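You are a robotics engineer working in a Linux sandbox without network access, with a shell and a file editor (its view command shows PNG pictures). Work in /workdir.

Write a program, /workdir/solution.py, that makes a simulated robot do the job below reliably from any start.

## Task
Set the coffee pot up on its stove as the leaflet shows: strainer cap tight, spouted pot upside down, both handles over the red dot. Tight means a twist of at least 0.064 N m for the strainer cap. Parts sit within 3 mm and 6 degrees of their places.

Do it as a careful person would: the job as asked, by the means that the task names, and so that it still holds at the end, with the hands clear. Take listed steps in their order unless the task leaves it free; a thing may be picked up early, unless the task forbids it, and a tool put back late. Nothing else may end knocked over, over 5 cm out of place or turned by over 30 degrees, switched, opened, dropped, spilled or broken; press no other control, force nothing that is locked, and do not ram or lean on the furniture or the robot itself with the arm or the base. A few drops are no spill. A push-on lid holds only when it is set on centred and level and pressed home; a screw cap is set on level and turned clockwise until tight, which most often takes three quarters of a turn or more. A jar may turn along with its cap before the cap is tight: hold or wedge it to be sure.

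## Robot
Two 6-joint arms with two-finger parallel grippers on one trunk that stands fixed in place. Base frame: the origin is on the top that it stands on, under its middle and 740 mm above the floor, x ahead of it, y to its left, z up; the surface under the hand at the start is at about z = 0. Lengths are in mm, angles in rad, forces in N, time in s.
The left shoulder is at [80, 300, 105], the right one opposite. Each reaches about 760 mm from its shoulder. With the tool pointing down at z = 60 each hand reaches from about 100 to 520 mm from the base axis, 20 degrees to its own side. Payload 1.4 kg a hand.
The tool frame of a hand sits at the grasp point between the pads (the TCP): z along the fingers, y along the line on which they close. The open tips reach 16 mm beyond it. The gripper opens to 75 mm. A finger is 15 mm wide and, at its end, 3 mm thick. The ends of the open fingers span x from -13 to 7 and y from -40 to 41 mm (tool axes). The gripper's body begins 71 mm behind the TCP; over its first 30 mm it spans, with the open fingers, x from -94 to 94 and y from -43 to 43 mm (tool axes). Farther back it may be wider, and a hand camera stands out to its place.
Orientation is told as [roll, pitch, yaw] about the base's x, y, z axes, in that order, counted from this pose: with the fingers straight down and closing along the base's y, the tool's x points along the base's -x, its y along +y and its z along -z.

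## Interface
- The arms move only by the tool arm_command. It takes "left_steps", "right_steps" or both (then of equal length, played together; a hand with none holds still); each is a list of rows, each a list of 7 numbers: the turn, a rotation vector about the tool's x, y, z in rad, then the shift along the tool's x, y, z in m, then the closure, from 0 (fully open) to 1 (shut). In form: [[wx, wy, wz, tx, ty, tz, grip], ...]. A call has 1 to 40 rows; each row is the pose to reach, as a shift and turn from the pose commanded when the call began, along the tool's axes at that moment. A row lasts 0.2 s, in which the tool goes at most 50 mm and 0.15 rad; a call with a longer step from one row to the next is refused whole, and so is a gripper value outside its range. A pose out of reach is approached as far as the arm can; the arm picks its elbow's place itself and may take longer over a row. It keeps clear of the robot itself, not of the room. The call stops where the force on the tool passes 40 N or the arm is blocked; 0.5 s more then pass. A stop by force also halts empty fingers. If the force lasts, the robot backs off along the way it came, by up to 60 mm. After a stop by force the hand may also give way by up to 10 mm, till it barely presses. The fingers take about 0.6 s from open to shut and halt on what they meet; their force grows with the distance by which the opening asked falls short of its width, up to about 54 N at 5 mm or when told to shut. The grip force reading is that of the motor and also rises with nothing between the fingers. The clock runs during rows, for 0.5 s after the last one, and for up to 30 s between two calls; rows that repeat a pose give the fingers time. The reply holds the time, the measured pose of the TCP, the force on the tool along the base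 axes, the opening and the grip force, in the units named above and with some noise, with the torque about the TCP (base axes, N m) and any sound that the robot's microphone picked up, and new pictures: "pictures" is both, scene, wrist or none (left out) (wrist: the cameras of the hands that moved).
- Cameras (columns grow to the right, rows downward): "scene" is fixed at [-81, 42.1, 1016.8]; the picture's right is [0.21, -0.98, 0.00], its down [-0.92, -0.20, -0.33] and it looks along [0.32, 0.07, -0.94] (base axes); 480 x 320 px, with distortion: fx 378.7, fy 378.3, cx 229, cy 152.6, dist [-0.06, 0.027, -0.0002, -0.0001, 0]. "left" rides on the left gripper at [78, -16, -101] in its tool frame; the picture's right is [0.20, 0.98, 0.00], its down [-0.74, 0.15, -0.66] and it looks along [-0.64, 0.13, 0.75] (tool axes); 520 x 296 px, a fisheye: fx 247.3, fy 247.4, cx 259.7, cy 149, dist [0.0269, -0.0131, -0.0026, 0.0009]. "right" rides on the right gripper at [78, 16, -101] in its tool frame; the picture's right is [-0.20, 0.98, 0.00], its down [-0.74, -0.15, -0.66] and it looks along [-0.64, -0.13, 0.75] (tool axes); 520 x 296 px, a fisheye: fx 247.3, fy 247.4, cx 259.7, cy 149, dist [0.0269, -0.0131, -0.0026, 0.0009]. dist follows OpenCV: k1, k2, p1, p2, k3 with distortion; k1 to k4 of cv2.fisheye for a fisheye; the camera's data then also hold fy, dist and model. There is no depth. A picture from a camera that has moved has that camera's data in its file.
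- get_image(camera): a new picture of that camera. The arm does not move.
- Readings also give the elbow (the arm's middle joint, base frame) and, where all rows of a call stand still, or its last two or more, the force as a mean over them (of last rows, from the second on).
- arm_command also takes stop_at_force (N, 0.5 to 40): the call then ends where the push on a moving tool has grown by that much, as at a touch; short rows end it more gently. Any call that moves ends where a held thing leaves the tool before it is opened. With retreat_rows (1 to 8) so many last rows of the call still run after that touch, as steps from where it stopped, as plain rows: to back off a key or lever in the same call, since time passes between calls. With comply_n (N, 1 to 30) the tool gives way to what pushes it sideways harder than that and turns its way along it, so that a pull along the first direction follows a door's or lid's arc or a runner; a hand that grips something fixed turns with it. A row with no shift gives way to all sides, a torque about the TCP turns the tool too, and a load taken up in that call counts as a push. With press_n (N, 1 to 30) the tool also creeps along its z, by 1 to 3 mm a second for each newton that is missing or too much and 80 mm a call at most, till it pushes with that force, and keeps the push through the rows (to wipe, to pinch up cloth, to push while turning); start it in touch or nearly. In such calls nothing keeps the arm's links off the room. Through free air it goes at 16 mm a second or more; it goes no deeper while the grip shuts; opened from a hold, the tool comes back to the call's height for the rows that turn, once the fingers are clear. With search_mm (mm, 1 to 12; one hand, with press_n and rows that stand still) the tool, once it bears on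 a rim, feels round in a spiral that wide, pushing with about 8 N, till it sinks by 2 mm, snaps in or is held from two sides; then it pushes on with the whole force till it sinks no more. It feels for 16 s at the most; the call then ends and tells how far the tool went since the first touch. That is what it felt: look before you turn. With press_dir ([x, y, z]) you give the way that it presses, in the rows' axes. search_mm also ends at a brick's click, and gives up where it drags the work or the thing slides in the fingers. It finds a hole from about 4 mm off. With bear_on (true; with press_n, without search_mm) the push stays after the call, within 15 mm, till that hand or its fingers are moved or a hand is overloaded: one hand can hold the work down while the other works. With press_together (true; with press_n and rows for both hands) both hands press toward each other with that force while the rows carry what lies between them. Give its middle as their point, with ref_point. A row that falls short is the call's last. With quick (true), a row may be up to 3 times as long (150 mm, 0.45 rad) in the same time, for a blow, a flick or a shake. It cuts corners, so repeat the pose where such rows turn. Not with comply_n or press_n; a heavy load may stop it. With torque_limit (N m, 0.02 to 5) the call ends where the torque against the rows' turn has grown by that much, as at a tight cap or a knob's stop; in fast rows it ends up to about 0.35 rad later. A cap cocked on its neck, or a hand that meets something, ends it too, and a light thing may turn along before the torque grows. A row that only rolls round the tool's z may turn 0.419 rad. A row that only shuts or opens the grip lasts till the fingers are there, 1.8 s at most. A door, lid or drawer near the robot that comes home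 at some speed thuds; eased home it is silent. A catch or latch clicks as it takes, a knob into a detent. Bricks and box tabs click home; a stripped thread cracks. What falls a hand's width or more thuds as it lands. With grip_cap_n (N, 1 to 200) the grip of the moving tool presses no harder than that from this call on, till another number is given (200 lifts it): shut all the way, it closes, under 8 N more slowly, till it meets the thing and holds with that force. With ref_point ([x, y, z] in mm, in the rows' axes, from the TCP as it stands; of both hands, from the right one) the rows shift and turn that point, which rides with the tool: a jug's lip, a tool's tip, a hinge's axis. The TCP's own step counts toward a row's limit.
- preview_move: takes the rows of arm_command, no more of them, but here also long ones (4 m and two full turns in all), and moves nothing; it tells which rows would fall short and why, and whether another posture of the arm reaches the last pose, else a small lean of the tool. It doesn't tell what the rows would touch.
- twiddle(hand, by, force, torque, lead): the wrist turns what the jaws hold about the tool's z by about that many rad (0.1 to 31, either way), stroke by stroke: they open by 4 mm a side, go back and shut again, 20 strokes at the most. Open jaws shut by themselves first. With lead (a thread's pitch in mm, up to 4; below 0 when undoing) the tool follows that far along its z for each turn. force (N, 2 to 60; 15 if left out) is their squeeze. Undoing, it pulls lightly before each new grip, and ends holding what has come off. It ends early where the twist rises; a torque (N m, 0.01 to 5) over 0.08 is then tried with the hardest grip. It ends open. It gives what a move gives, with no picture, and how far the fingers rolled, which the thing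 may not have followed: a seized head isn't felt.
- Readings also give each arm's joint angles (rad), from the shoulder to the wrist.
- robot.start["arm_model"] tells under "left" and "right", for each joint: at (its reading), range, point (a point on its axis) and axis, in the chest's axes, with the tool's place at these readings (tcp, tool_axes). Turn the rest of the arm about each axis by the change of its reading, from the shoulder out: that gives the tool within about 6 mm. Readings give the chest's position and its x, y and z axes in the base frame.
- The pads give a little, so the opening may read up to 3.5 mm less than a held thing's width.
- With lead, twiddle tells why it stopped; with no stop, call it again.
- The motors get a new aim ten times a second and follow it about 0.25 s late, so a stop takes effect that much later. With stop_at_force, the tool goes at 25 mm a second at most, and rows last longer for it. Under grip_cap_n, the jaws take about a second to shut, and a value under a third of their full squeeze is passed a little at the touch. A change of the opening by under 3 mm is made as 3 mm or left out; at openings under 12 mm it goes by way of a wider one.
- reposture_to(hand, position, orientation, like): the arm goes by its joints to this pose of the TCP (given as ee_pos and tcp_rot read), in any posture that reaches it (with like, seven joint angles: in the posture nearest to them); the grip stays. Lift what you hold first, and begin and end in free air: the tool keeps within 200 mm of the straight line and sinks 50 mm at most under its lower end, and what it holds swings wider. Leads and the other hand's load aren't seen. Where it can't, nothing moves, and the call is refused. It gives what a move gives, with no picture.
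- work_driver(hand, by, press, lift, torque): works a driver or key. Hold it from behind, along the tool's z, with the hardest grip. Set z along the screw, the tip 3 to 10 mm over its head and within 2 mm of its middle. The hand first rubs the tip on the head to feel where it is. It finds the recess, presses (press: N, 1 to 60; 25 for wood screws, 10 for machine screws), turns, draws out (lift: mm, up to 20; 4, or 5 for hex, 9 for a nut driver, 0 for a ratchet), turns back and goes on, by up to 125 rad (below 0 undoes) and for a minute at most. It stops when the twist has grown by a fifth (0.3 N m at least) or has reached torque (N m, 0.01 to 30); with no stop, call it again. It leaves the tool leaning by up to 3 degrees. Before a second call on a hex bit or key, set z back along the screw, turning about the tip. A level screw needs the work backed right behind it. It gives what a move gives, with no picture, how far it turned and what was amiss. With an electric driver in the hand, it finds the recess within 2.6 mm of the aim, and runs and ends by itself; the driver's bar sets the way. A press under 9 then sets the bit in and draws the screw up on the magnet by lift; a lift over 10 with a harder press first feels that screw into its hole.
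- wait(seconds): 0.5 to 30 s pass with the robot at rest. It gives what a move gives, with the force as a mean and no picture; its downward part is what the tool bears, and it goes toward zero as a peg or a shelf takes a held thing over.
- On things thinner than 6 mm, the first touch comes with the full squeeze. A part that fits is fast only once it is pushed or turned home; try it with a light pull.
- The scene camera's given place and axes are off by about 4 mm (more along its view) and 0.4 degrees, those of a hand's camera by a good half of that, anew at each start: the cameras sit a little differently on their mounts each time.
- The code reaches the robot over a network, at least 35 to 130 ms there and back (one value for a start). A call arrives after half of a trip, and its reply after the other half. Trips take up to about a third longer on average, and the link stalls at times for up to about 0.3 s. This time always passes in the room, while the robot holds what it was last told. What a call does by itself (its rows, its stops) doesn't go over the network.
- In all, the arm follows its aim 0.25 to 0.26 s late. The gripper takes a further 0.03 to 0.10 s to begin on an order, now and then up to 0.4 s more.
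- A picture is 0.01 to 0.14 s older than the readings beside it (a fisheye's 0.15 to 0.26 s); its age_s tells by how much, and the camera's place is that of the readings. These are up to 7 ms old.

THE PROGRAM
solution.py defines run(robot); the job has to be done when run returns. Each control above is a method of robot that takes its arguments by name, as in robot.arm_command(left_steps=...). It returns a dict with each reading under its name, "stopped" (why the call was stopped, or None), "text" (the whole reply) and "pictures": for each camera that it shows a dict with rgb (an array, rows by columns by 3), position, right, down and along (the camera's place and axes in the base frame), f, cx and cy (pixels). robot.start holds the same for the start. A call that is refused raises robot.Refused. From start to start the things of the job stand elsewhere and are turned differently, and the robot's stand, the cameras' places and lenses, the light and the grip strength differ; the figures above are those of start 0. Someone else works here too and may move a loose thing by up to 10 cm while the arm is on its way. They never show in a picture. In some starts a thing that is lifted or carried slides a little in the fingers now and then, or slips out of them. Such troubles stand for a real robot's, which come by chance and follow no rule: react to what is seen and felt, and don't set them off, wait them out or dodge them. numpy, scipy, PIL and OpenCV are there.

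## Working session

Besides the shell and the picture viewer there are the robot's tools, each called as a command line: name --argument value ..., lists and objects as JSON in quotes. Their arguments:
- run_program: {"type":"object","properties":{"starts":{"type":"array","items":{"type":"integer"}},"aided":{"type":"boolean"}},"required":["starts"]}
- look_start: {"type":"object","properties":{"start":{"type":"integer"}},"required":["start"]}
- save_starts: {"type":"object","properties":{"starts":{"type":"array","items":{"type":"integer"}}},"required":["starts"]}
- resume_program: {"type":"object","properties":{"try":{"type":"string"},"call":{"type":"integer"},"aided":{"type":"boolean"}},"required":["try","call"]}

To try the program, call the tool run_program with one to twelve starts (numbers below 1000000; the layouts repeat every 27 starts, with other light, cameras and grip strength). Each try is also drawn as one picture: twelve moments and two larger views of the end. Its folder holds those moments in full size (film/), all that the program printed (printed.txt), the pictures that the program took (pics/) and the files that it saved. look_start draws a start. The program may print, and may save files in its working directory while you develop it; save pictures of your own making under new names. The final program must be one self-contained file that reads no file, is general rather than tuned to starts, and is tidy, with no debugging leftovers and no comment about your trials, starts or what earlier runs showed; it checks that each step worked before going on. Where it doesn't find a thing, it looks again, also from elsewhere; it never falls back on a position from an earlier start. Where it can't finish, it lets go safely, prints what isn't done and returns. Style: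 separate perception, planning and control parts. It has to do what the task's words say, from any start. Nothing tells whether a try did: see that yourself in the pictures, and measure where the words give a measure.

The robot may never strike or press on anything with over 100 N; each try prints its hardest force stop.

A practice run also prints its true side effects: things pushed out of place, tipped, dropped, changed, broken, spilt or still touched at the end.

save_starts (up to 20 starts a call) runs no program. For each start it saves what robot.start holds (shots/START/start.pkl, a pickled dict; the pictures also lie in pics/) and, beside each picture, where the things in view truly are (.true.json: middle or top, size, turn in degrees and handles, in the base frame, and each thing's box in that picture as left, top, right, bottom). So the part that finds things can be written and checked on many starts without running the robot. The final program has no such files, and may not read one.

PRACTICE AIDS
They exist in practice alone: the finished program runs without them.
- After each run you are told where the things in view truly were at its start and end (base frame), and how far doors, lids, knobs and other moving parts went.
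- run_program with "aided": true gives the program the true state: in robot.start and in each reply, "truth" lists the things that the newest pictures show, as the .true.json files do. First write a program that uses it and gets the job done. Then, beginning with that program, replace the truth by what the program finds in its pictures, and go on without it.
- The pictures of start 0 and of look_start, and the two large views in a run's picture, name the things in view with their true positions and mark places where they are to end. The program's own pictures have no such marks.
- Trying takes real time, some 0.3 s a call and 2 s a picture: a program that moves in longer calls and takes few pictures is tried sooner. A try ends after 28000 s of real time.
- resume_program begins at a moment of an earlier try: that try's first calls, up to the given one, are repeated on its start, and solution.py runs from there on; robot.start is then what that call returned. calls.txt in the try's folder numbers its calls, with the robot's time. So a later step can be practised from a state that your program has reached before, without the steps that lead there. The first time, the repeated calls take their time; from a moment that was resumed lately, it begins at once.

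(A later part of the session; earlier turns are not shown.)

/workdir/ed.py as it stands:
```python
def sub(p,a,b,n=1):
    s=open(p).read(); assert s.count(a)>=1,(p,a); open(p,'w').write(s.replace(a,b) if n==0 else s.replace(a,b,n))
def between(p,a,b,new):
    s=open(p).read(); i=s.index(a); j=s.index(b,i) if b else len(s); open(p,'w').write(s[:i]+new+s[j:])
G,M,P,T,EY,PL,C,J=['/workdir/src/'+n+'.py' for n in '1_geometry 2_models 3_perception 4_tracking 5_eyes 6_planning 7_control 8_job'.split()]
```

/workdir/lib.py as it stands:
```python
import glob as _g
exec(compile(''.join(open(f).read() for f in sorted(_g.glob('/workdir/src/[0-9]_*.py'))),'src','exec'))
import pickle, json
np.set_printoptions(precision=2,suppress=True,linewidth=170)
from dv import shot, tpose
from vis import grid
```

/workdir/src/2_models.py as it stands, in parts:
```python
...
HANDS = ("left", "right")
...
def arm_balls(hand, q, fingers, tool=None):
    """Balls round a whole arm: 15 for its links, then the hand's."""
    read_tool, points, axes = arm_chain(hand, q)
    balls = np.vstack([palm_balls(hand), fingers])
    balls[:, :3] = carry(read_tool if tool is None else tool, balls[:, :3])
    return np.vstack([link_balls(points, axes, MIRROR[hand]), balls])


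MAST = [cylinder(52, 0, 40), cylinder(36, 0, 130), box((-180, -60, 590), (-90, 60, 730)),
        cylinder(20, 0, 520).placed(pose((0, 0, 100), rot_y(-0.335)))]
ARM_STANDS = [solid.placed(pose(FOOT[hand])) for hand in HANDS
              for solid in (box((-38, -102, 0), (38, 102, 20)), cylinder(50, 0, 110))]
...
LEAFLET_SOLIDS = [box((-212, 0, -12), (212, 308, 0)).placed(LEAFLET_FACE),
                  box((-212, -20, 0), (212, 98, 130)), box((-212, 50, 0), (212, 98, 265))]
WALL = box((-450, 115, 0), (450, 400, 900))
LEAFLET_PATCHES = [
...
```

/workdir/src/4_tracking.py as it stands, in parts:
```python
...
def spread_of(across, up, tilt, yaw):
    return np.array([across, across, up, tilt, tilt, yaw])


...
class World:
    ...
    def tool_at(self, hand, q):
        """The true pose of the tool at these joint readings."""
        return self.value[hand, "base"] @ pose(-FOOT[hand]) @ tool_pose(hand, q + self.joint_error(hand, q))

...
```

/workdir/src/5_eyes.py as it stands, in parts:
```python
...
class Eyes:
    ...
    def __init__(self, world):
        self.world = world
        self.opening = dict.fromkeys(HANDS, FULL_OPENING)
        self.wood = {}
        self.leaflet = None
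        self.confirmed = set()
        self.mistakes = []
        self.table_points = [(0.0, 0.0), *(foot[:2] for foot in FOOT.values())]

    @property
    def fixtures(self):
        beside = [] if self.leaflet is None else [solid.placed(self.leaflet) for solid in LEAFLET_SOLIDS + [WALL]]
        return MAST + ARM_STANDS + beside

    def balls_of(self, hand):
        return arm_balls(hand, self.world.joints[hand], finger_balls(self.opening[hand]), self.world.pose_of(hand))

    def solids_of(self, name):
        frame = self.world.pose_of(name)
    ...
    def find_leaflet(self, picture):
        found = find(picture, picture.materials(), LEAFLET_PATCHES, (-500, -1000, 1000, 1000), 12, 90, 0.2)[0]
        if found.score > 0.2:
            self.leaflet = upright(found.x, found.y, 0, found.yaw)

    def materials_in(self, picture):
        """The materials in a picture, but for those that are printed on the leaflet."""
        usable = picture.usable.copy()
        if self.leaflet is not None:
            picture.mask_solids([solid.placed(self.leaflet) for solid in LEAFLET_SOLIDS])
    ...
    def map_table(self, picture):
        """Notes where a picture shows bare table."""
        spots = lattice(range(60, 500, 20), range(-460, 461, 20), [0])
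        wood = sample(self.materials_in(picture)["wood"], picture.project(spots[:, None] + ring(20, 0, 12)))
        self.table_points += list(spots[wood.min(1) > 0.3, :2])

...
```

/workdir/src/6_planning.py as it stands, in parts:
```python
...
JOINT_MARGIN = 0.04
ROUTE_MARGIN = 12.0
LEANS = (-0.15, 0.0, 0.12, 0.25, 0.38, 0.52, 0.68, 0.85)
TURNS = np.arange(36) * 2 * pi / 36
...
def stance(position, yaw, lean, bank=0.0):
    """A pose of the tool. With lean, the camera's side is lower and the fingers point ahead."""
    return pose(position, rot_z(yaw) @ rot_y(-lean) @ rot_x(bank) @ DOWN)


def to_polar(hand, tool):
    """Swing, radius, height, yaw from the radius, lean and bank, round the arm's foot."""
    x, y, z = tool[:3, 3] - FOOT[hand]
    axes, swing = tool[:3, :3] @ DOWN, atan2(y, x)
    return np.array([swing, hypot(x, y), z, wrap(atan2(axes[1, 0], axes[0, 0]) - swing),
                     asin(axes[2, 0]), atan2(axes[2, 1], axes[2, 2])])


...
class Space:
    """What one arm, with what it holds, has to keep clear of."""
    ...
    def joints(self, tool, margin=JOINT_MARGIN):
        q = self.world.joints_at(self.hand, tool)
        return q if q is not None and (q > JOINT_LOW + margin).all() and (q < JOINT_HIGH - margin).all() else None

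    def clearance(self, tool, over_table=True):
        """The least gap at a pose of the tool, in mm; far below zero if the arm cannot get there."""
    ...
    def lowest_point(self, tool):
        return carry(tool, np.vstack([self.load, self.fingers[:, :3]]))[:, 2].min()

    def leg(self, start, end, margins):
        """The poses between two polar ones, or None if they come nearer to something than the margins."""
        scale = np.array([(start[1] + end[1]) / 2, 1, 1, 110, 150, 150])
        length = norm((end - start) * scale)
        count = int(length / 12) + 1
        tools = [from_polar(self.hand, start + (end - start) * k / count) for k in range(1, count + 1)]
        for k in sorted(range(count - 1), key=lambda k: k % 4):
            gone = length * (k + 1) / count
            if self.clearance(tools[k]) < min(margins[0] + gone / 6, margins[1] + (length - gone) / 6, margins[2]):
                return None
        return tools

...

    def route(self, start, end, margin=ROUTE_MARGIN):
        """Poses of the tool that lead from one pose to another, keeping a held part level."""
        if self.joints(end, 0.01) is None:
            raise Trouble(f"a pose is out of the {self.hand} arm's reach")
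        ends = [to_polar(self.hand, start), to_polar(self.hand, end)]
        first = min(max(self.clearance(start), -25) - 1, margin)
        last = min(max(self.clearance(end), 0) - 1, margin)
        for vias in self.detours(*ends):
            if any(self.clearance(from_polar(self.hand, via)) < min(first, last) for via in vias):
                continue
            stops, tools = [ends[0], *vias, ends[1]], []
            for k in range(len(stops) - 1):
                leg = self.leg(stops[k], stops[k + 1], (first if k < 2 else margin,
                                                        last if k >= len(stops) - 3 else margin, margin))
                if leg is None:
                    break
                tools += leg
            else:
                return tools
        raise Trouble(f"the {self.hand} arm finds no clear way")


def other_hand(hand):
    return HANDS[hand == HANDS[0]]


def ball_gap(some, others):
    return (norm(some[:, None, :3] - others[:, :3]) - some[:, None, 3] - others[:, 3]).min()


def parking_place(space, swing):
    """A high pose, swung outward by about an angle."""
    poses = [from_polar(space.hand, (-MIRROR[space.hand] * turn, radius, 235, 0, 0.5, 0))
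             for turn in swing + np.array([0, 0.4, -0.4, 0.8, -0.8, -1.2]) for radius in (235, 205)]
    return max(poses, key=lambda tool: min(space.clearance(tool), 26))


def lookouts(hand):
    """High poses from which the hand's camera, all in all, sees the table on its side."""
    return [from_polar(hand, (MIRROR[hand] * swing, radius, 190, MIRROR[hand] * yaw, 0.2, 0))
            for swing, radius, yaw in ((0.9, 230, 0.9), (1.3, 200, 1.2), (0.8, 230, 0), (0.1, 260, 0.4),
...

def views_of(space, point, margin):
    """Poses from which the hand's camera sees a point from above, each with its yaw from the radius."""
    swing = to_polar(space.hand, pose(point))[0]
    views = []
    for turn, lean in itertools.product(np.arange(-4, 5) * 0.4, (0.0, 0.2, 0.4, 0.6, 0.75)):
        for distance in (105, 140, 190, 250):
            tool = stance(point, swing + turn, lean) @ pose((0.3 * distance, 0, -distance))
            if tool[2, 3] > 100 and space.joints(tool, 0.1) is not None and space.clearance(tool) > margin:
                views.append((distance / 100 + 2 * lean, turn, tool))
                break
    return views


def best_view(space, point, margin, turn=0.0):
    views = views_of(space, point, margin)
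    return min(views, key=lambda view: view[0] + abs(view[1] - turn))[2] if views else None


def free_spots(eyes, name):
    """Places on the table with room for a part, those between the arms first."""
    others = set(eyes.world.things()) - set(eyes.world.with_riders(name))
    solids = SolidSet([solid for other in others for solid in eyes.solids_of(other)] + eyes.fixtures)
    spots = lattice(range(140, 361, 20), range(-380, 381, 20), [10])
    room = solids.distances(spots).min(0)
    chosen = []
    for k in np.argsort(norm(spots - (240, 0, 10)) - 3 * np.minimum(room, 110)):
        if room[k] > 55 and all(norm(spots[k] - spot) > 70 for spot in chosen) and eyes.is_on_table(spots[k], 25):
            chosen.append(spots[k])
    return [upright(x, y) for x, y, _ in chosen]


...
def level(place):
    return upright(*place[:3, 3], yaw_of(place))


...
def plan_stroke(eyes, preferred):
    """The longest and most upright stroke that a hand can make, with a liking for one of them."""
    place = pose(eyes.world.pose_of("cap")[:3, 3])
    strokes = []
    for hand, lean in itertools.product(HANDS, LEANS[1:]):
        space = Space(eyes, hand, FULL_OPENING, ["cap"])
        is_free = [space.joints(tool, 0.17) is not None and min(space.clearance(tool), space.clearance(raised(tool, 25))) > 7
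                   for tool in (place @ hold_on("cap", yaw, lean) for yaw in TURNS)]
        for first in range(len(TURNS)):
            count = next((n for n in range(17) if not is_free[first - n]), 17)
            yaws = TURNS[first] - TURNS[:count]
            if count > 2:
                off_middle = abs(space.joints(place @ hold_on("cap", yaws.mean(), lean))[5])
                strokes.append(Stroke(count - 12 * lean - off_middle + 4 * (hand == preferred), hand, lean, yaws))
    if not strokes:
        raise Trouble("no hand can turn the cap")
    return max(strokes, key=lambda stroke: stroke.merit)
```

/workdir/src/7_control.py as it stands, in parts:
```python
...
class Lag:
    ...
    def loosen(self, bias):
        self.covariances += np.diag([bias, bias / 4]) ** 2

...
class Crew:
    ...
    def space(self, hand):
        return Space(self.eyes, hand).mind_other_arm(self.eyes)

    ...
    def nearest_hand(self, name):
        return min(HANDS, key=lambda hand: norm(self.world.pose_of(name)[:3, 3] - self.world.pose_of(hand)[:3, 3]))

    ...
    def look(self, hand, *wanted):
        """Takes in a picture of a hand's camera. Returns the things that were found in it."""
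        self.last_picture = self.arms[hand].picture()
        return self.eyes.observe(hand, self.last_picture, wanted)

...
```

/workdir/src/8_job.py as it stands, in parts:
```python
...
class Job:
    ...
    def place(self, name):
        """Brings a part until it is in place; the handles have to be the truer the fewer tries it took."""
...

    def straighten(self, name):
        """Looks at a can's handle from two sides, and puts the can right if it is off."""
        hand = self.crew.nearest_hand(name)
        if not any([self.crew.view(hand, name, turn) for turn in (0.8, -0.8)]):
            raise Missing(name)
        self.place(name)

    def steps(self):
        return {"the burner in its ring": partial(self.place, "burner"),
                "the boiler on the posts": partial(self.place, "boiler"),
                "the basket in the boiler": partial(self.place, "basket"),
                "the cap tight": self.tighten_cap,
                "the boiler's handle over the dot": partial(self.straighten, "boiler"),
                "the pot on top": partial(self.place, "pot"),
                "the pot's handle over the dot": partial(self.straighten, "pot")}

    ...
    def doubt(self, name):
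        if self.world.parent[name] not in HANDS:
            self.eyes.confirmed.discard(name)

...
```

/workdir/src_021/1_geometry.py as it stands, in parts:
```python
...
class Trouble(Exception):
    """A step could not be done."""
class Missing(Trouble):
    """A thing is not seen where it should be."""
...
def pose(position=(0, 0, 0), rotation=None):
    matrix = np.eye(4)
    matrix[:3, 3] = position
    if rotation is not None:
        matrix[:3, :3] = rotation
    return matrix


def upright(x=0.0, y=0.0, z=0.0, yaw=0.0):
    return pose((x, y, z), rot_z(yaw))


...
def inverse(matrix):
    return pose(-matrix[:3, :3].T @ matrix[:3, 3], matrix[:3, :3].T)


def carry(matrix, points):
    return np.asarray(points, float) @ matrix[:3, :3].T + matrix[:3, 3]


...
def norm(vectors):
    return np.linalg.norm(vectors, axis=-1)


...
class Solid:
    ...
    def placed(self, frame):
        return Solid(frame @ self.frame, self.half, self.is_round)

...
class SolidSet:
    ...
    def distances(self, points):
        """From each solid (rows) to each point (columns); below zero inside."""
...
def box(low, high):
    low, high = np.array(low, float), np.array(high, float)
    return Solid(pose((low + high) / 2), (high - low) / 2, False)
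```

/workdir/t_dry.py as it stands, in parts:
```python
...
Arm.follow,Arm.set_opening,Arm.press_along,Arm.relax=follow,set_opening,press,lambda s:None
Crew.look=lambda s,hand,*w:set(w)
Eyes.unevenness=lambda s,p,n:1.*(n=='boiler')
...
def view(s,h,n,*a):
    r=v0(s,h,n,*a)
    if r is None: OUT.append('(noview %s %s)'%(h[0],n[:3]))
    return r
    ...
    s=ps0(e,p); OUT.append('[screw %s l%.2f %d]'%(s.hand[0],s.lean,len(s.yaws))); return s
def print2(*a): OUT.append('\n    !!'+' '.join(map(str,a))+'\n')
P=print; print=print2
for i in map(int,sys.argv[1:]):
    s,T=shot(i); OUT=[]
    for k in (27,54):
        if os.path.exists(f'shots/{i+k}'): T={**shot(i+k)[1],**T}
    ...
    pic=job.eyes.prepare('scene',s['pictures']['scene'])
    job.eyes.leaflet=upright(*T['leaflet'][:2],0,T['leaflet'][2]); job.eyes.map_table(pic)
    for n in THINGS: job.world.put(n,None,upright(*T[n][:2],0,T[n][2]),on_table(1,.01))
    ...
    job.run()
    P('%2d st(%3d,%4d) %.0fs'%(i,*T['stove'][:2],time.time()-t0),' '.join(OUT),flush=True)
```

```bash
cd /workdir && python3 - <<'E'
from ed import *
p='t_dry.py'
sub(p,"    job.eyes.leaflet=upright(*T['leaflet'][:2],0,T['leaflet'][2]); job.eyes.map_table(pic)","    job.eyes.find_leaflet(pic); job.eyes.map_table(pic)")
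sub(p,"def print2","""r0=Space.route
def why(s,tool):
    q=s.joints(tool,-1); b=arm_balls(s.hand,q,s.fingers,tool); d=s.solids.distances(b[2:,:3])-s.berths-b[2:,3]; i,j=np.unravel_index(d.argmin(),d.shape)
    return '%s c%.0f (solid %d/%d at %s ball %d: %.0f)'%(to_polar(s.hand,tool)[:5].round(2),s.clearance(tool),i,len(d),s.solids.frames[i,:3,3].round(),j+2,d.min())
def route(s,a,b,m=ROUTE_MARGIN):
    try: return r0(s,a,b,m)
    except Trouble:
        t='\\n    route %s m%d %s -> %s\\n'%(s.hand,m,why(s,a),why(s,b))
        if t not in OUT: OUT.append(t)
        raise
Space.route=route
def print2""")
sub(p,"def print2(*a): OUT.append('\\n    !!'+' '.join(map(str,a))+'\\n')","def print2(*a):\n    t='\\n    !!'+' '.join(map(str,a))[:70]+'\\n'\n    if t not in OUT: OUT.append(t)")
sub(p,"P('%2d st(%3d,%4d) %.0fs'%(i,*T['stove'][:2],time.time()-t0),","P('%2d st(%3d,%4d) %.0fs'%(i,*T['stove'][:2],time.time()-t0),{k:v.round(1).tolist() for k,v in T.items()} if os.environ.get('V') else '',")
E
export OMP_NUM_THREADS=1; (python3 t_dry.py $(seq 8 13) > v/d1.txt 2>&1 &  V=1 python3 t_dry.py 14 21 22 23 > v/d2.txt 2>&1; wait); cat v/d1.txt v/d2.txt | grep -v '^ *$' | cut -c1-330
```

```text
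 8 st(225,  -1) 9s  (noview l bur) (noview l bur) bur:r0.38/29 boi:r0.12/34 bas:l0.25/27 cap:r0.12/29 
    route right m12 [  1.53 399.25  44.68  -1.27   0.12] c22 (solid 16/27 at [ 0.  0. 65.] ball 27: 22) -> [  1.06 341.12 167.87  -0.03   0.12] c14 (solid 11/27 at [226.  -1. 125.] ball 32: 18)
 [screw r l0.38 15] pot:l0.38/29
 9 st(136, -63) 5s  (noview l boi) (noview l boi) bur:r0.38/34 boi:r0.52/24 bas:l0.38/30 cap:l0.25/30 [screw l l0.38 14] pot:r0.38/30
10 st(295,-420) 9s  
    route left m25 [ -0.01 337.93 116.2    0.02  -0.01] c-80 (solid 27/28 at [855.  72. 450.] ball 14: -80) -> [  0.5 235.  235.    0.    0.5] c39 (solid 21/28 at [ 60. 300.  55.] ball 2: 39)
    route left m6 [ -0.01 337.93 116.2    0.02  -0.01] c-80 (solid 27/28 at [855.  72. 450.] ball 14: -80) -> [  0.5 235.  235.    0.    0.5] c39 (solid 21/28 at [ 60. 300.  55.] ball 2: 39)
    !!Setback: the left arm finds no clear way
    route left m25 [ -0.01 337.93 121.2    0.02  -0.01] c-80 (solid 27/28 at [855.  72. 450.] ball 14: -80) -> [  0.5 235.  235.    0.    0.5] c39 (solid 21/28 at [ 60. 300.  55.] ball 2: 39)
    route left m6 [ -0.01 337.93 121.2    0.02  -0.01] c-80 (solid 27/28 at [855.  72. 450.] ball 14: -80) -> [  0.5 235.  235.    0.    0.5] c39 (solid 21/28 at [ 60. 300.  55.] ball 2: 39)
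    route left m25 [ -0.01 337.93 126.2    0.02  -0.01] c-80 (solid 27/28 at [855.  72. 450.] ball 14: -80) -> [  0.5 235.  235.    0.    0.5] c39 (solid 21/28 at [ 60. 300.  55.] ball 2: 39)
    route left m6 [ -0.01 337.93 126.2    0.02  -0.01] c-80 (solid 27/28 at [855.  72. 450.] ball 14: -80) -> [  0.5 235.  235.    0.    0.5] c39 (solid 21/28 at [ 60. 300.  55.] ball 2: 39)
    route left m25 [ -0.01 337.93 131.2    0.02  -0.01] c-80 (solid 27/28 at [855.  72. 450.] ball 14: -80) -> [  0.5 235.  235.    0.    0.5] c39 (solid 21/28 at [ 60. 300.  55.] ball 2: 39)
    route left m6 [ -0.01 337.93 131.2    0.02  -0.01] c-80 (solid 27/28 at [855.  72. 450.] ball 14: -80) -> [  0.5 235.  235.    0.    0.5] c39 (solid 21/28 at [ 60. 300.  55.] ball 2: 39)
    route left m25 [ -0.01 337.93 136.2    0.02  -0.01] c-80 (solid 27/28 at [855.  72. 450.] ball 14: -80) -> [  0.5 235.  235.    0.    0.5] c39 (solid 21/28 at [ 60. 300.  55.] ball 2: 39)
    route left m6 [ -0.01 337.93 136.2    0.02  -0.01] c-80 (solid 27/28 at [855.  72. 450.] ball 14: -80) -> [  0.5 235.  235.    0.    0.5] c39 (solid 21/28 at [ 60. 300.  55.] ball 2: 39)
    route left m25 [ -0.01 337.93 140.49   0.02  -0.01] c-80 (solid 27/28 at [855.  72. 450.] ball 14: -80) -> [  0.5 235.  235.    0.    0.5] c39 (solid 21/28 at [ 60. 300.  55.] ball 2: 39)
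    route left m6 [ -0.01 337.93 140.49   0.02  -0.01] c-80 (solid 27/28 at [855.  72. 450.] ball 14: -80) -> [  0.5 235.  235.    0.    0.5] c39 (solid 21/28 at [ 60. 300.  55.] ball 2: 39)
    !!Not done: the burner in its ring; the boiler on the posts; the basket 
    !!The hands may not be clear: the left arm finds no clear way
11 st(197,  33) 6s  bur:l0.38/34 boi:l0.12/34 bas:l0.38/30 cap:l0.25/31 [screw l l0.25 15] pot:r0.38/27
12 st(182,  53) 6s  (noview l bas) (noview l bas) bur:l0.38/34 boi:l0.12/30 bas:l0.25/29 cap:l0.12/31 [screw l l0.12 14] pot:l0.38/30
13 st(305, 168) 7s  (noview l cap) (noview l cap) bur:l0.38/34 boi:l0.12/34 bas:l0.38/30 cap:l-0.15/24 
    route left m12 [ -1.98 140.18  44.5   -0.87  -0.15] c-3 (solid 19/27 at [ 60. 300.  10.] ball 32: 8) -> [ -0.48 277.19 167.69   2.14  -0.15] c14 (solid 11/27 at [305. 168. 125.] ball 28: 18)
    route left m6 [ -1.98 140.18  44.5   -0.87  -0.15] c-3 (solid 19/27 at [ 60. 300.  10.] ball 32: 8) -> [ -0.48 277.19 167.69   2.14  -0.15] c14 (solid 11/27 at [305. 168. 125.] ball 28: 18)
    !!Setback: the left arm finds no clear way
 cap:l0.25/35 [screw l l0.25 15] pot:l0.38/27
14 st(355,-102) 22s {'stove': [355.8, -102.9, -0.7], 'burner': [-1.0, -168.0, -0.4], 'boiler': [429.3, -510.2, -1.4], 'basket': [515.0, -369.0, 2.5], 'pot': [202.2, -347.5, -1.5], 'cap': [428.0, -334.0, -0.5], 'leaflet': [-40.0, -495.0, 2.3]} (noview r pot) (noview r pot) 
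    route left m12 [ -1.35 508.63 154.63   0.     0.6 ] c27 (solid 21/28 at [ 60. 300.  55.] ball 2: 32) -> [ -1.74 446.01  98.96   0.64   0.38] c9 (solid 19/28 at [-85.   0. 346.] ball 10: 13)
    route left m6 [ -1.35 508.63 154.63   0.     0.6 ] c27 (solid 21/28 at [ 60. 300.  55.] ball 2: 32) -> [ -1.74 446.01  98.96   0.64   0.38] c9 (solid 19/28 at [-85.   0. 346.] ball 10: 13)
    !!Setback: the left arm finds no clear way
    route left m12 [ -1.35 508.63 154.63   0.     0.6 ] c27 (solid 21/28 at [ 60. 300.  55.] ball 2: 32) -> [ -1.75 449.73  98.96   0.83   0.38] c9 (solid 19/28 at [-85.   0. 346.] ball 10: 9)
    route left m6 [ -1.35 508.63 154.63   0.     0.6 ] c27 (solid 21/28 at [ 60. 300.  55.] ball 2: 32) -> [ -1.75 449.73  98.96   0.83   0.38] c9 (solid 19/28 at [-85.   0. 346.] ball 10: 9)
    !!Not done: the burner in its ring; the boiler on the posts; the basket 
21 st(152,  67) 41s {'stove': [152.7, 67.4, 0.1], 'burner': [308.0, 139.0, 0.2], 'boiler': [390.2, 360.1, -0.1], 'basket': [307.0, 222.0, -2.3], 'pot': [366.5, -123.4, 1.7], 'cap': [155.0, 299.0, 1.1], 'leaflet': [580.0, 65.0, -1.7]} (noview l cap) (noview l cap) bur:r0.38/34 boi:l0.12/34 bas:l0.38/30 
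    !!Setback: no hand can bring the cap to the stove
    !!Not done: the cap tight; the boiler's handle over the dot; the pot on 
22 st(278, 187) 7s {'stove': [278.9, 187.1, -1.4], 'burner': [356.0, 358.0, 1.6], 'boiler': [384.7, 508.1, -0.7], 'basket': [576.0, 269.0, 1.5], 'pot': [167.5, 26.6, 1.7], 'cap': [444.0, 205.0, 0.5], 'leaflet': [546.0, -90.0, -2.4]} 
    route right m25 [ -0.32 336.22 124.1    0.32  -0.02] c-170 (solid 27/28 at [ 698. -273.  450.] ball 14: -170) -> [ -1.3 235.  235.    0.    0.5] c39 (solid 23/28 at [  60. -300.   55.] ball 2: 39)
    route right m6 [ -0.32 336.22 124.1    0.32  -0.02] c-170 (solid 27/28 at [ 698. -273.  450.] ball 14: -170) -> [ -1.3 235.  235.    0.    0.5] c39 (solid 23/28 at [  60. -300.   55.] ball 2: 39)
    !!Setback: the right arm finds no clear way
    route right m25 [ -0.32 336.22 129.1    0.32  -0.02] c-170 (solid 27/28 at [ 698. -273.  450.] ball 14: -170) -> [ -1.3 235.  235.    0.    0.5] c39 (solid 23/28 at [  60. -300.   55.] ball 2: 39)
    route right m6 [ -0.32 336.22 129.1    0.32  -0.02] c-170 (solid 27/28 at [ 698. -273.  450.] ball 14: -170) -> [ -1.3 235.  235.    0.    0.5] c39 (solid 23/28 at [  60. -300.   55.] ball 2: 39)
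    route right m25 [ -0.32 336.22 134.1    0.32  -0.02] c-170 (solid 27/28 at [ 698. -273.  450.] ball 14: -170) -> [ -1.3 235.  235.    0.    0.5] c39 (solid 23/28 at [  60. -300.   55.] ball 2: 39)
    route right m6 [ -0.32 336.22 134.1    0.32  -0.02] c-170 (solid 27/28 at [ 698. -273.  450.] ball 14: -170) -> [ -1.3 235.  235.    0.    0.5] c39 (solid 23/28 at [  60. -300.   55.] ball 2: 39)
    route right m25 [ -0.32 336.22 137.67   0.32  -0.02] c-170 (solid 27/28 at [ 698. -273.  450.] ball 14: -170) -> [ -1.3 235.  235.    0.    0.5] c39 (solid 23/28 at [  60. -300.   55.] ball 2: 39)
    route right m6 [ -0.32 336.22 137.67   0.32  -0.02] c-170 (solid 27/28 at [ 698. -273.  450.] ball 14: -170) -> [ -1.3 235.  235.    0.    0.5] c39 (solid 23/28 at [  60. -300.   55.] ball 2: 39)
    !!Not done: the burner in its ring; the boiler on the posts; the basket 
    !!The hands may not be clear: the right arm finds no clear way
23 st(285, -78) 9s {'stove': [285.2, -78.4, 2.8], 'burner': [393.0, -172.0, 1.6], 'boiler': [245.1, 220.6, 1.0], 'basket': [152.0, 78.0, 3.1], 'pot': [192.0, -220.8, 0.3], 'cap': [288.0, 395.0, -0.8], 'leaflet': [529.0, 119.0, -1.7]} (noview r pot) (noview r pot) bur:r0.38/34 boi:l0.25/28 bas:r0.38/30 cap:l0.38/28 [screw r l0.25
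    route right m12 [  0.54 153.64  71.63  -0.63   0.25] c25 (solid 20/25 at [  60. -300.   55.] ball 2: 31) -> [  1.07 456.12  71.63  -0.02   0.25] c25 (solid 20/25 at [  60. -300.   55.] ball 2: 29)
    route right m6 [  0.54 153.64  71.63  -0.63   0.25] c25 (solid 20/25 at [  60. -300.   55.] ball 2: 31) -> [  1.07 456.12  71.63  -0.02   0.25] c25 (solid 20/25 at [  60. -300.   55.] ball 2: 29)
    !!Setback: the right arm finds no clear way
 pot:l0.38/35 pot:r0.38/34
```

```bash
cd /workdir && python3 - <<'E'
from ed import *
# wall
sub(M,"WALL = box((-450, 115, 0), (450, 400, 900))","WALL, WALL_BEHIND_LEAFLET = box((-450, 0, 0), (450, 300, 900)), 115")
between(EY,"    @property\n    def fixtures","    def balls_of","")
sub(EY,"        self.leaflet = None\n","        self.leaflet = None\n        self.fixtures = MAST + ARM_STANDS\n")
sub(EY,'''            self.leaflet = upright(found.x, found.y, 0, found.yaw)
''','''            self.leaflet = upright(found.x, found.y, 0, found.yaw)
            # The wall is taken to be close behind the leaflet, unless the arms are farther back.
            balls = np.vstack([self.balls_of(hand) for hand in HANDS])
            depth = max(WALL_BEHIND_LEAFLET, (carry(inverse(self.leaflet), balls[:, :3])[:, 1] + balls[:, 3]).max() + 15)
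            self.fixtures += [solid.placed(self.leaflet) for solid in LEAFLET_SOLIDS + [WALL.placed(upright(y=depth))]]
''')
sub(PL,"LEANS = (-0.15, 0.0,","LEANS = (-0.45, -0.3, -0.15, 0.0,")
sub(PL,"itertools.product(HANDS, LEANS[1:]):","itertools.product(HANDS, [lean for lean in LEANS if lean >= 0]):")
between(PL,"    def leg(self","def other_hand",'''    def route(self, start, end, margin=ROUTE_MARGIN):
        """Poses of the tool that lead from one pose to another, keeping a held part level."""
        if self.joints(end, 0.01) is None:
            raise Trouble(f"a pose is out of the {self.hand} arm's reach")
        return Router(self, start, end, margin).route()


class Router:
    """Finds a way between two poses of the tool, in polar terms round the arm's foot."""

    SCALE = np.array([300, 1, 1, 110, 150, 150])

    def __init__(self, space, start, end, margin):
        self.space, self.margin = space, margin
        self.tool_at = partial(from_polar, space.hand)
        self.ends = np.array([to_polar(space.hand, start), to_polar(space.hand, end)])
        self.end_gaps = np.array([max(space.clearance(start), -25), max(space.clearance(end), 0)]) - 1
        self.hang = max(tool[2, 3] - space.lowest_point(tool) for tool in (start, end))

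    def is_clear(self, polar):
        """Near the ends it may be as tight as it is there."""
        allowed = (self.end_gaps + norm((self.ends - polar) * self.SCALE) / 8).min()
        return self.space.clearance(self.tool_at(polar)) >= min(allowed, self.margin)

    def between(self, start, end):
        return np.linspace(start, end, int(norm((end - start) * self.SCALE) / 12) + 2)[1:]

    def is_open(self, start, end):
        polars = self.between(start, end)[:-1]
        return all(self.is_clear(polars[k]) for k in sorted(range(len(polars)), key=lambda k: (k + 2) % 4))

    def above(self, polar, floor):
        """The pose raised until all that hangs from the hand is over a height, and drawn into reach."""
        for shift in (0, -15, 15, -30, 30, -45, -60, -80, -100, -130):
            candidate = np.array([polar[0], polar[1] + shift, max(polar[2], floor + self.hang), *polar[3:]])
            if self.space.joints(self.tool_at(candidate), 2 * JOINT_MARGIN) is not None:
                break
        return candidate

    def plain_ways(self):
        """Straight where it is near or high; else over the loose things, or lower or higher."""
        start, end = self.ends
        if norm(self.tool_at(start)[:3, 3] - self.tool_at(end)[:3, 3]) < 70 or self.ends[:, 2].min() - self.hang > 80:
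            yield [start, end]
        for floor in (85, 110, 150, 60, 200):
            yield [start, self.above(start, floor), self.above(end, floor), end]

    def random_way(self):
        """Grows a tree from each end toward random poses until the two meet."""
        random = np.random.default_rng(0)
        spread = np.array([0.3, 0, 0, 0.6, 0.05 if len(self.space.load) else 0.4, 0])
        trees = [[[end]] for end in self.ends]
        for count in range(900):
            goal = self.ends[0] + (self.ends[1] - self.ends[0]) * random.uniform(size=6) + random.normal(size=6) * spread
            goal[1:3] = random.uniform(110, 560), random.uniform(25, 230) + self.hang
            first = self.grow(trees[count % 2], goal, 8)
            second = self.grow(trees[1 - count % 2], first[-1], 100)
            if np.allclose(first[-1], second[-1]):
                return self.shortened((first + second[-2::-1])[::-1 if count % 2 else 1])
        raise Trouble(f"the {self.space.hand} arm finds no clear way")

    def grow(self, tree, goal, steps):
        """Lengthens the branch that ends nearest to a pose toward it, and returns that branch."""
        branch = tree[norm((np.array([branch[-1] for branch in tree]) - goal) * self.SCALE).argmin()]
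        for polar in itertools.takewhile(self.is_clear, self.between(branch[-1], goal)[:steps]):
            branch = branch + [polar]
            tree.append(branch)
        return branch

    def shortened(self, stops):
        kept, k = [stops[0]], 0
        while k < len(stops) - 1:
            k = next(j for j in range(len(stops) - 1, k, -1) if j == k + 1 or self.is_open(stops[k], stops[j]))
            kept.append(stops[k])
        return kept

    def route(self):
        stops = next((way for way in self.plain_ways()
                      if all(map(self.is_clear, way[1:-1])) and all(map(self.is_open, way, way[1:]))), None)
        stops = stops or self.random_way()
        return [self.tool_at(polar) for start, end in zip(stops, stops[1:]) for polar in self.between(start, end)]


''')
between(PL,"def views_of(","def free_spots",'''def best_view(space, point, margin, turn=0.0):
    """A pose from which the hand's camera sees a point from above, yawed by about an angle from the radius."""
    swing = to_polar(space.hand, pose(point))[0]
    choices = itertools.product(np.arange(-4, 5) * 0.4, (-0.25, 0.0, 0.2, 0.4, 0.6, 0.75), (105, 140, 190, 250), (0.3, 0))

    def cost(choice):
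        yaw, lean, distance, offset = choice
        return abs(yaw - turn) + 2 * abs(lean) + distance / 100 + 2 * (0.3 - offset)

    for yaw, lean, distance, offset in sorted(choices, key=cost):
        tool = stance(point, swing + yaw, lean) @ pose((offset * distance, 0, -distance))
        if tool[2, 3] > 100 and space.joints(tool, 0.1) is not None and space.clearance(tool) > margin:
            return tool
    return None


''')
between(J,"    def straighten(","    def steps(self)",'''    def straighten(self, name):
        """Looks at a can until it is clear where its handle points, and puts it right if it is off."""
        nearest = self.crew.nearest_hand(name)
        self.world.loosen(name, spread_of(0, 0, 0, 0.04))
        for hand, turn in itertools.product((nearest, other_hand(nearest)), (0, 0.8, -0.8)):
            if self.crew.view(hand, name, turn, 20) and self.world.doubt(name, "stove")[5, 5] < radians(0.6) ** 2:
                self.place(name)
                return
        raise Missing(name)

''')
sub('t_dry.py',"Crew.look=lambda s,hand,*w:set(w)","def look(s,hand,*w):\n    s.world.covariance*=0.01; return set(w)\nCrew.look=look")
sub('t_dry.py',"    try: return r0(s,a,b,m)\n","    try:\n        t0=time.time(); r=r0(s,a,b,m)\n        if time.time()-t0>.7: OUT.append('{%.1fs}'%(time.time()-t0))\n        return r\n")
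E
cat > dry.sh <<'E'
export OMP_NUM_THREADS=1; a=("$@"); n=$(( (${#a[@]}+1)/2 ))
(python3 t_dry.py ${a[@]:0:$n} > v/d1.txt 2>&1 &  python3 t_dry.py ${a[@]:$n} > v/d2.txt 2>&1; wait); cat v/d1.txt v/d2.txt | grep -v '^ *$' | cut -c1-230
E
chmod +x dry.sh; ./dry.sh $(seq 0 26)
```

```text
 0 st(211,  46) 9s  bur:r0.38/34 boi:l0.12/32 bas:l0.38/30 cap:l0.25/31 [screw l l0.25 15] pot:l-0.30/24 
    route left m12 [ -0.89 437.32  71.14   1.89  -0.3 ] c25 (solid 18/25 at [ 60. 300.  55.] ball 2: 32) -> [ -1.04 293.49 197.12  -2.15  -0.3 ] c15 (solid 18/25 at [ 60. 300.  55.] ball 2: 44)
 {1.5s} {0.7s}
 1 st(145,  70) 6s  bur:l0.38/34 boi:l0.12/34 bas:l0.38/30 cap:l0.38/28 [screw l l0.25 15] pot:l0.38/30
 2 st(181,   7) 6s  bur:r0.38/34 boi:l0.12/32 bas:l0.38/30 cap:l0.25/31 [screw l l0.25 14] pot:r0.52/26
 3 st(367, 227) 8s  (noview l boi) (noview l boi) bur:l0.38/34 boi:r0.38/30 boi:l0.12/34 bas:l0.25/27 cap:l0.25/31 [screw l l0.25 14] pot:r0.12/30 pot:l0.38/28
 4 st(122,-119) 12s  bur:l0.38/34 boi:l0.25/31 bas:l0.38/28 cap:l0.38/28 [screw l l0.52 13] pot:r0.38/22 (noview r pot) (noview r pot) (noview r pot)
 5 st(172,  92) 7s  bur:l0.38/34 boi:l0.12/34 bas:l0.38/30 cap:l0.25/31 [screw l l0.25 14] pot:r0.12/33 pot:l0.25/30
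 6 st(275,  -2) 6s  bur:l0.38/34 boi:l0.12/30 {0.8s} bas:l0.38/30 cap:l0.25/30 [screw l l0.38 14] pot:l0.52/27
 7 st(178, -13) 6s  bur:r0.38/34 boi:l0.12/34 bas:r0.38/30 cap:l0.25/31 [screw l l0.38 15] pot:r0.25/27
 8 st(225,  -1) 8s  bur:r0.38/29 boi:r0.12/34 bas:l0.25/27 cap:r0.12/29 [screw r l0.38 15] pot:l0.38/29
 9 st(136, -63) 6s  (noview l boi) (noview l boi) bur:r0.38/34 boi:r0.52/24 bas:l0.38/30 cap:l0.25/30 [screw l l0.38 14] pot:r0.38/30
10 st(295,-420) 5s  (noview l sto) (noview l sto) (noview l sto) bur:r0.38/34 boi:r0.12/34 bas:r0.38/30 cap:r0.25/31 [screw r l0.25 15] pot:r0.52/28
11 st(197,  33) 7s  bur:l0.38/34 boi:l0.12/34 bas:l0.38/30 cap:l0.25/31 [screw l l0.25 14] pot:r0.38/27
12 st(182,  53) 6s  bur:l0.38/34 boi:l0.12/30 bas:r0.38/28 cap:l0.25/31 [screw l l0.25 14] pot:l0.38/30
13 st(305, 168) 12s  bur:l0.38/34 boi:l0.12/34 bas:l0.38/30 cap:l-0.15/24 
    route left m12 [ -1.98 140.18  44.5   -0.87  -0.15] c-3 (solid 19/27 at [ 60. 300.  10.] ball 32: 8) -> [ -0.48 277.17 167.68   2.14  -0.15] c14 (solid 11/27 at [305. 168. 125.] ball 29: 18)
 {2.8s} [screw l l0.25 15] pot:l0.38/27
14 st(355,-102) 9s  {0.8s} {2.1s} bur:l0.38/30 boi:r0.25/32 bas:r0.38/30 cap:r0.25/31 [screw r l0.38 14] pot:r0.38/26
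15 st(218,   8) 6s  bur:l0.38/34 boi:l0.12/32 bas:l0.38/30 cap:l0.25/31 [screw l l0.38 15] pot:r0.52/25
16 st(197,-174) 7s  bur:l0.38/34 boi:l0.38/30 bas:l0.52/27 cap:l0.52/26 [screw r l0.25 11] pot:l0.25/31 pot:r0.38/27 (noview r pot) (noview r pot) (noview r pot) {0.8s}
17 st(352,  53) 5s  bur:l0.38/28 boi:l0.12/32 bas:l0.38/30 cap:l0.25/30 [screw l l0.52 15] pot:l0.38/28
18 st(198,  31) 6s  bur:l0.38/34 boi:l0.12/34 bas:l0.38/30 cap:l-0.15/25 [screw l l0.25 14] pot:r0.38/30
19 st(194,  -9) 7s  bur:l0.38/34 boi:l0.12/32 bas:l0.38/30 cap:l0.25/31 [screw l l0.25 14] pot:r0.25/27
20 st(213,  98) 13s  bur:l0.38/34 boi:l0.00/27 boi:l0.12/33 bas:l0.38/30 cap:l0.25/31 [screw l l0.25 14] pot:l0.38/28
21 st(152,  67) 61s  (noview l cap) (noview l cap) bur:r0.38/34 boi:l0.12/34 bas:l0.38/30 
    !!Setback: no hand can bring the cap to the stove
    !!Not done: the cap tight; the boiler's handle over the dot; the pot on 
22 st(278, 187) 7s  {0.7s} bur:l0.38/34 boi:l0.25/32 bas:l0.38/30 cap:l0.25/31 [screw l l0.25 14] pot:l0.12/31 pot:l0.25/30
23 st(285, -78) 8s  bur:r0.38/34 boi:l0.25/28 bas:r0.38/30 cap:l0.38/28 [screw r l0.25 14] pot:r0.25/32 pot:l0.52/28
24 st(227,  31) 7s  bur:l0.38/34 boi:l0.12/34 bas:l0.38/30 cap:l0.25/30 [screw l l0.25 14] pot:r0.12/33 pot:l0.38/30
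25 st(239, 179) 6s  bur:l0.52/29 boi:l0.12/28 bas:l0.38/30 cap:l0.25/31 [screw l l0.25 14] pot:l0.38/30
26 st(200,  13) 6s  bur:l0.38/34 boi:l0.12/32 bas:r0.38/30 cap:l0.25/31 [screw l l0.25 14] pot:r0.38/30
```

```bash
cd /workdir && ls && wc -l src/*
```

```text
ba.py
ba0.py
ba5.pkl
build.sh
cstat.py
dev_tail.py
dry.sh
dv.py
e1.py
e2.py
e3.py
e4.py
e5.py
e6.py
ed.py
fing.py
fitkin.py
kin.py
lg.py
lib.py
pics
pl.sh
plot.py
runs
shots
sm.py
solution.py
src
src_021
start0
survey_head.py
t_a.py
t_arm.py
t_b.py
t_det.py
t_dry.py
t_err.py
t_k.py
t_lag.py
t_mast.py
t_mount.py
t_plan.py
t_scr.py
t_trk.py
t_v.py
t_wick.py
v
vis.py
zoom.py
   176 src/1_geometry.py
   223 src/2_models.py
   145 src/3_perception.py
   300 src/4_tracking.py
   211 src/5_eyes.py
   411 src/6_planning.py
   236 src/7_control.py
   481 src/8_job.py
  2183 total
```

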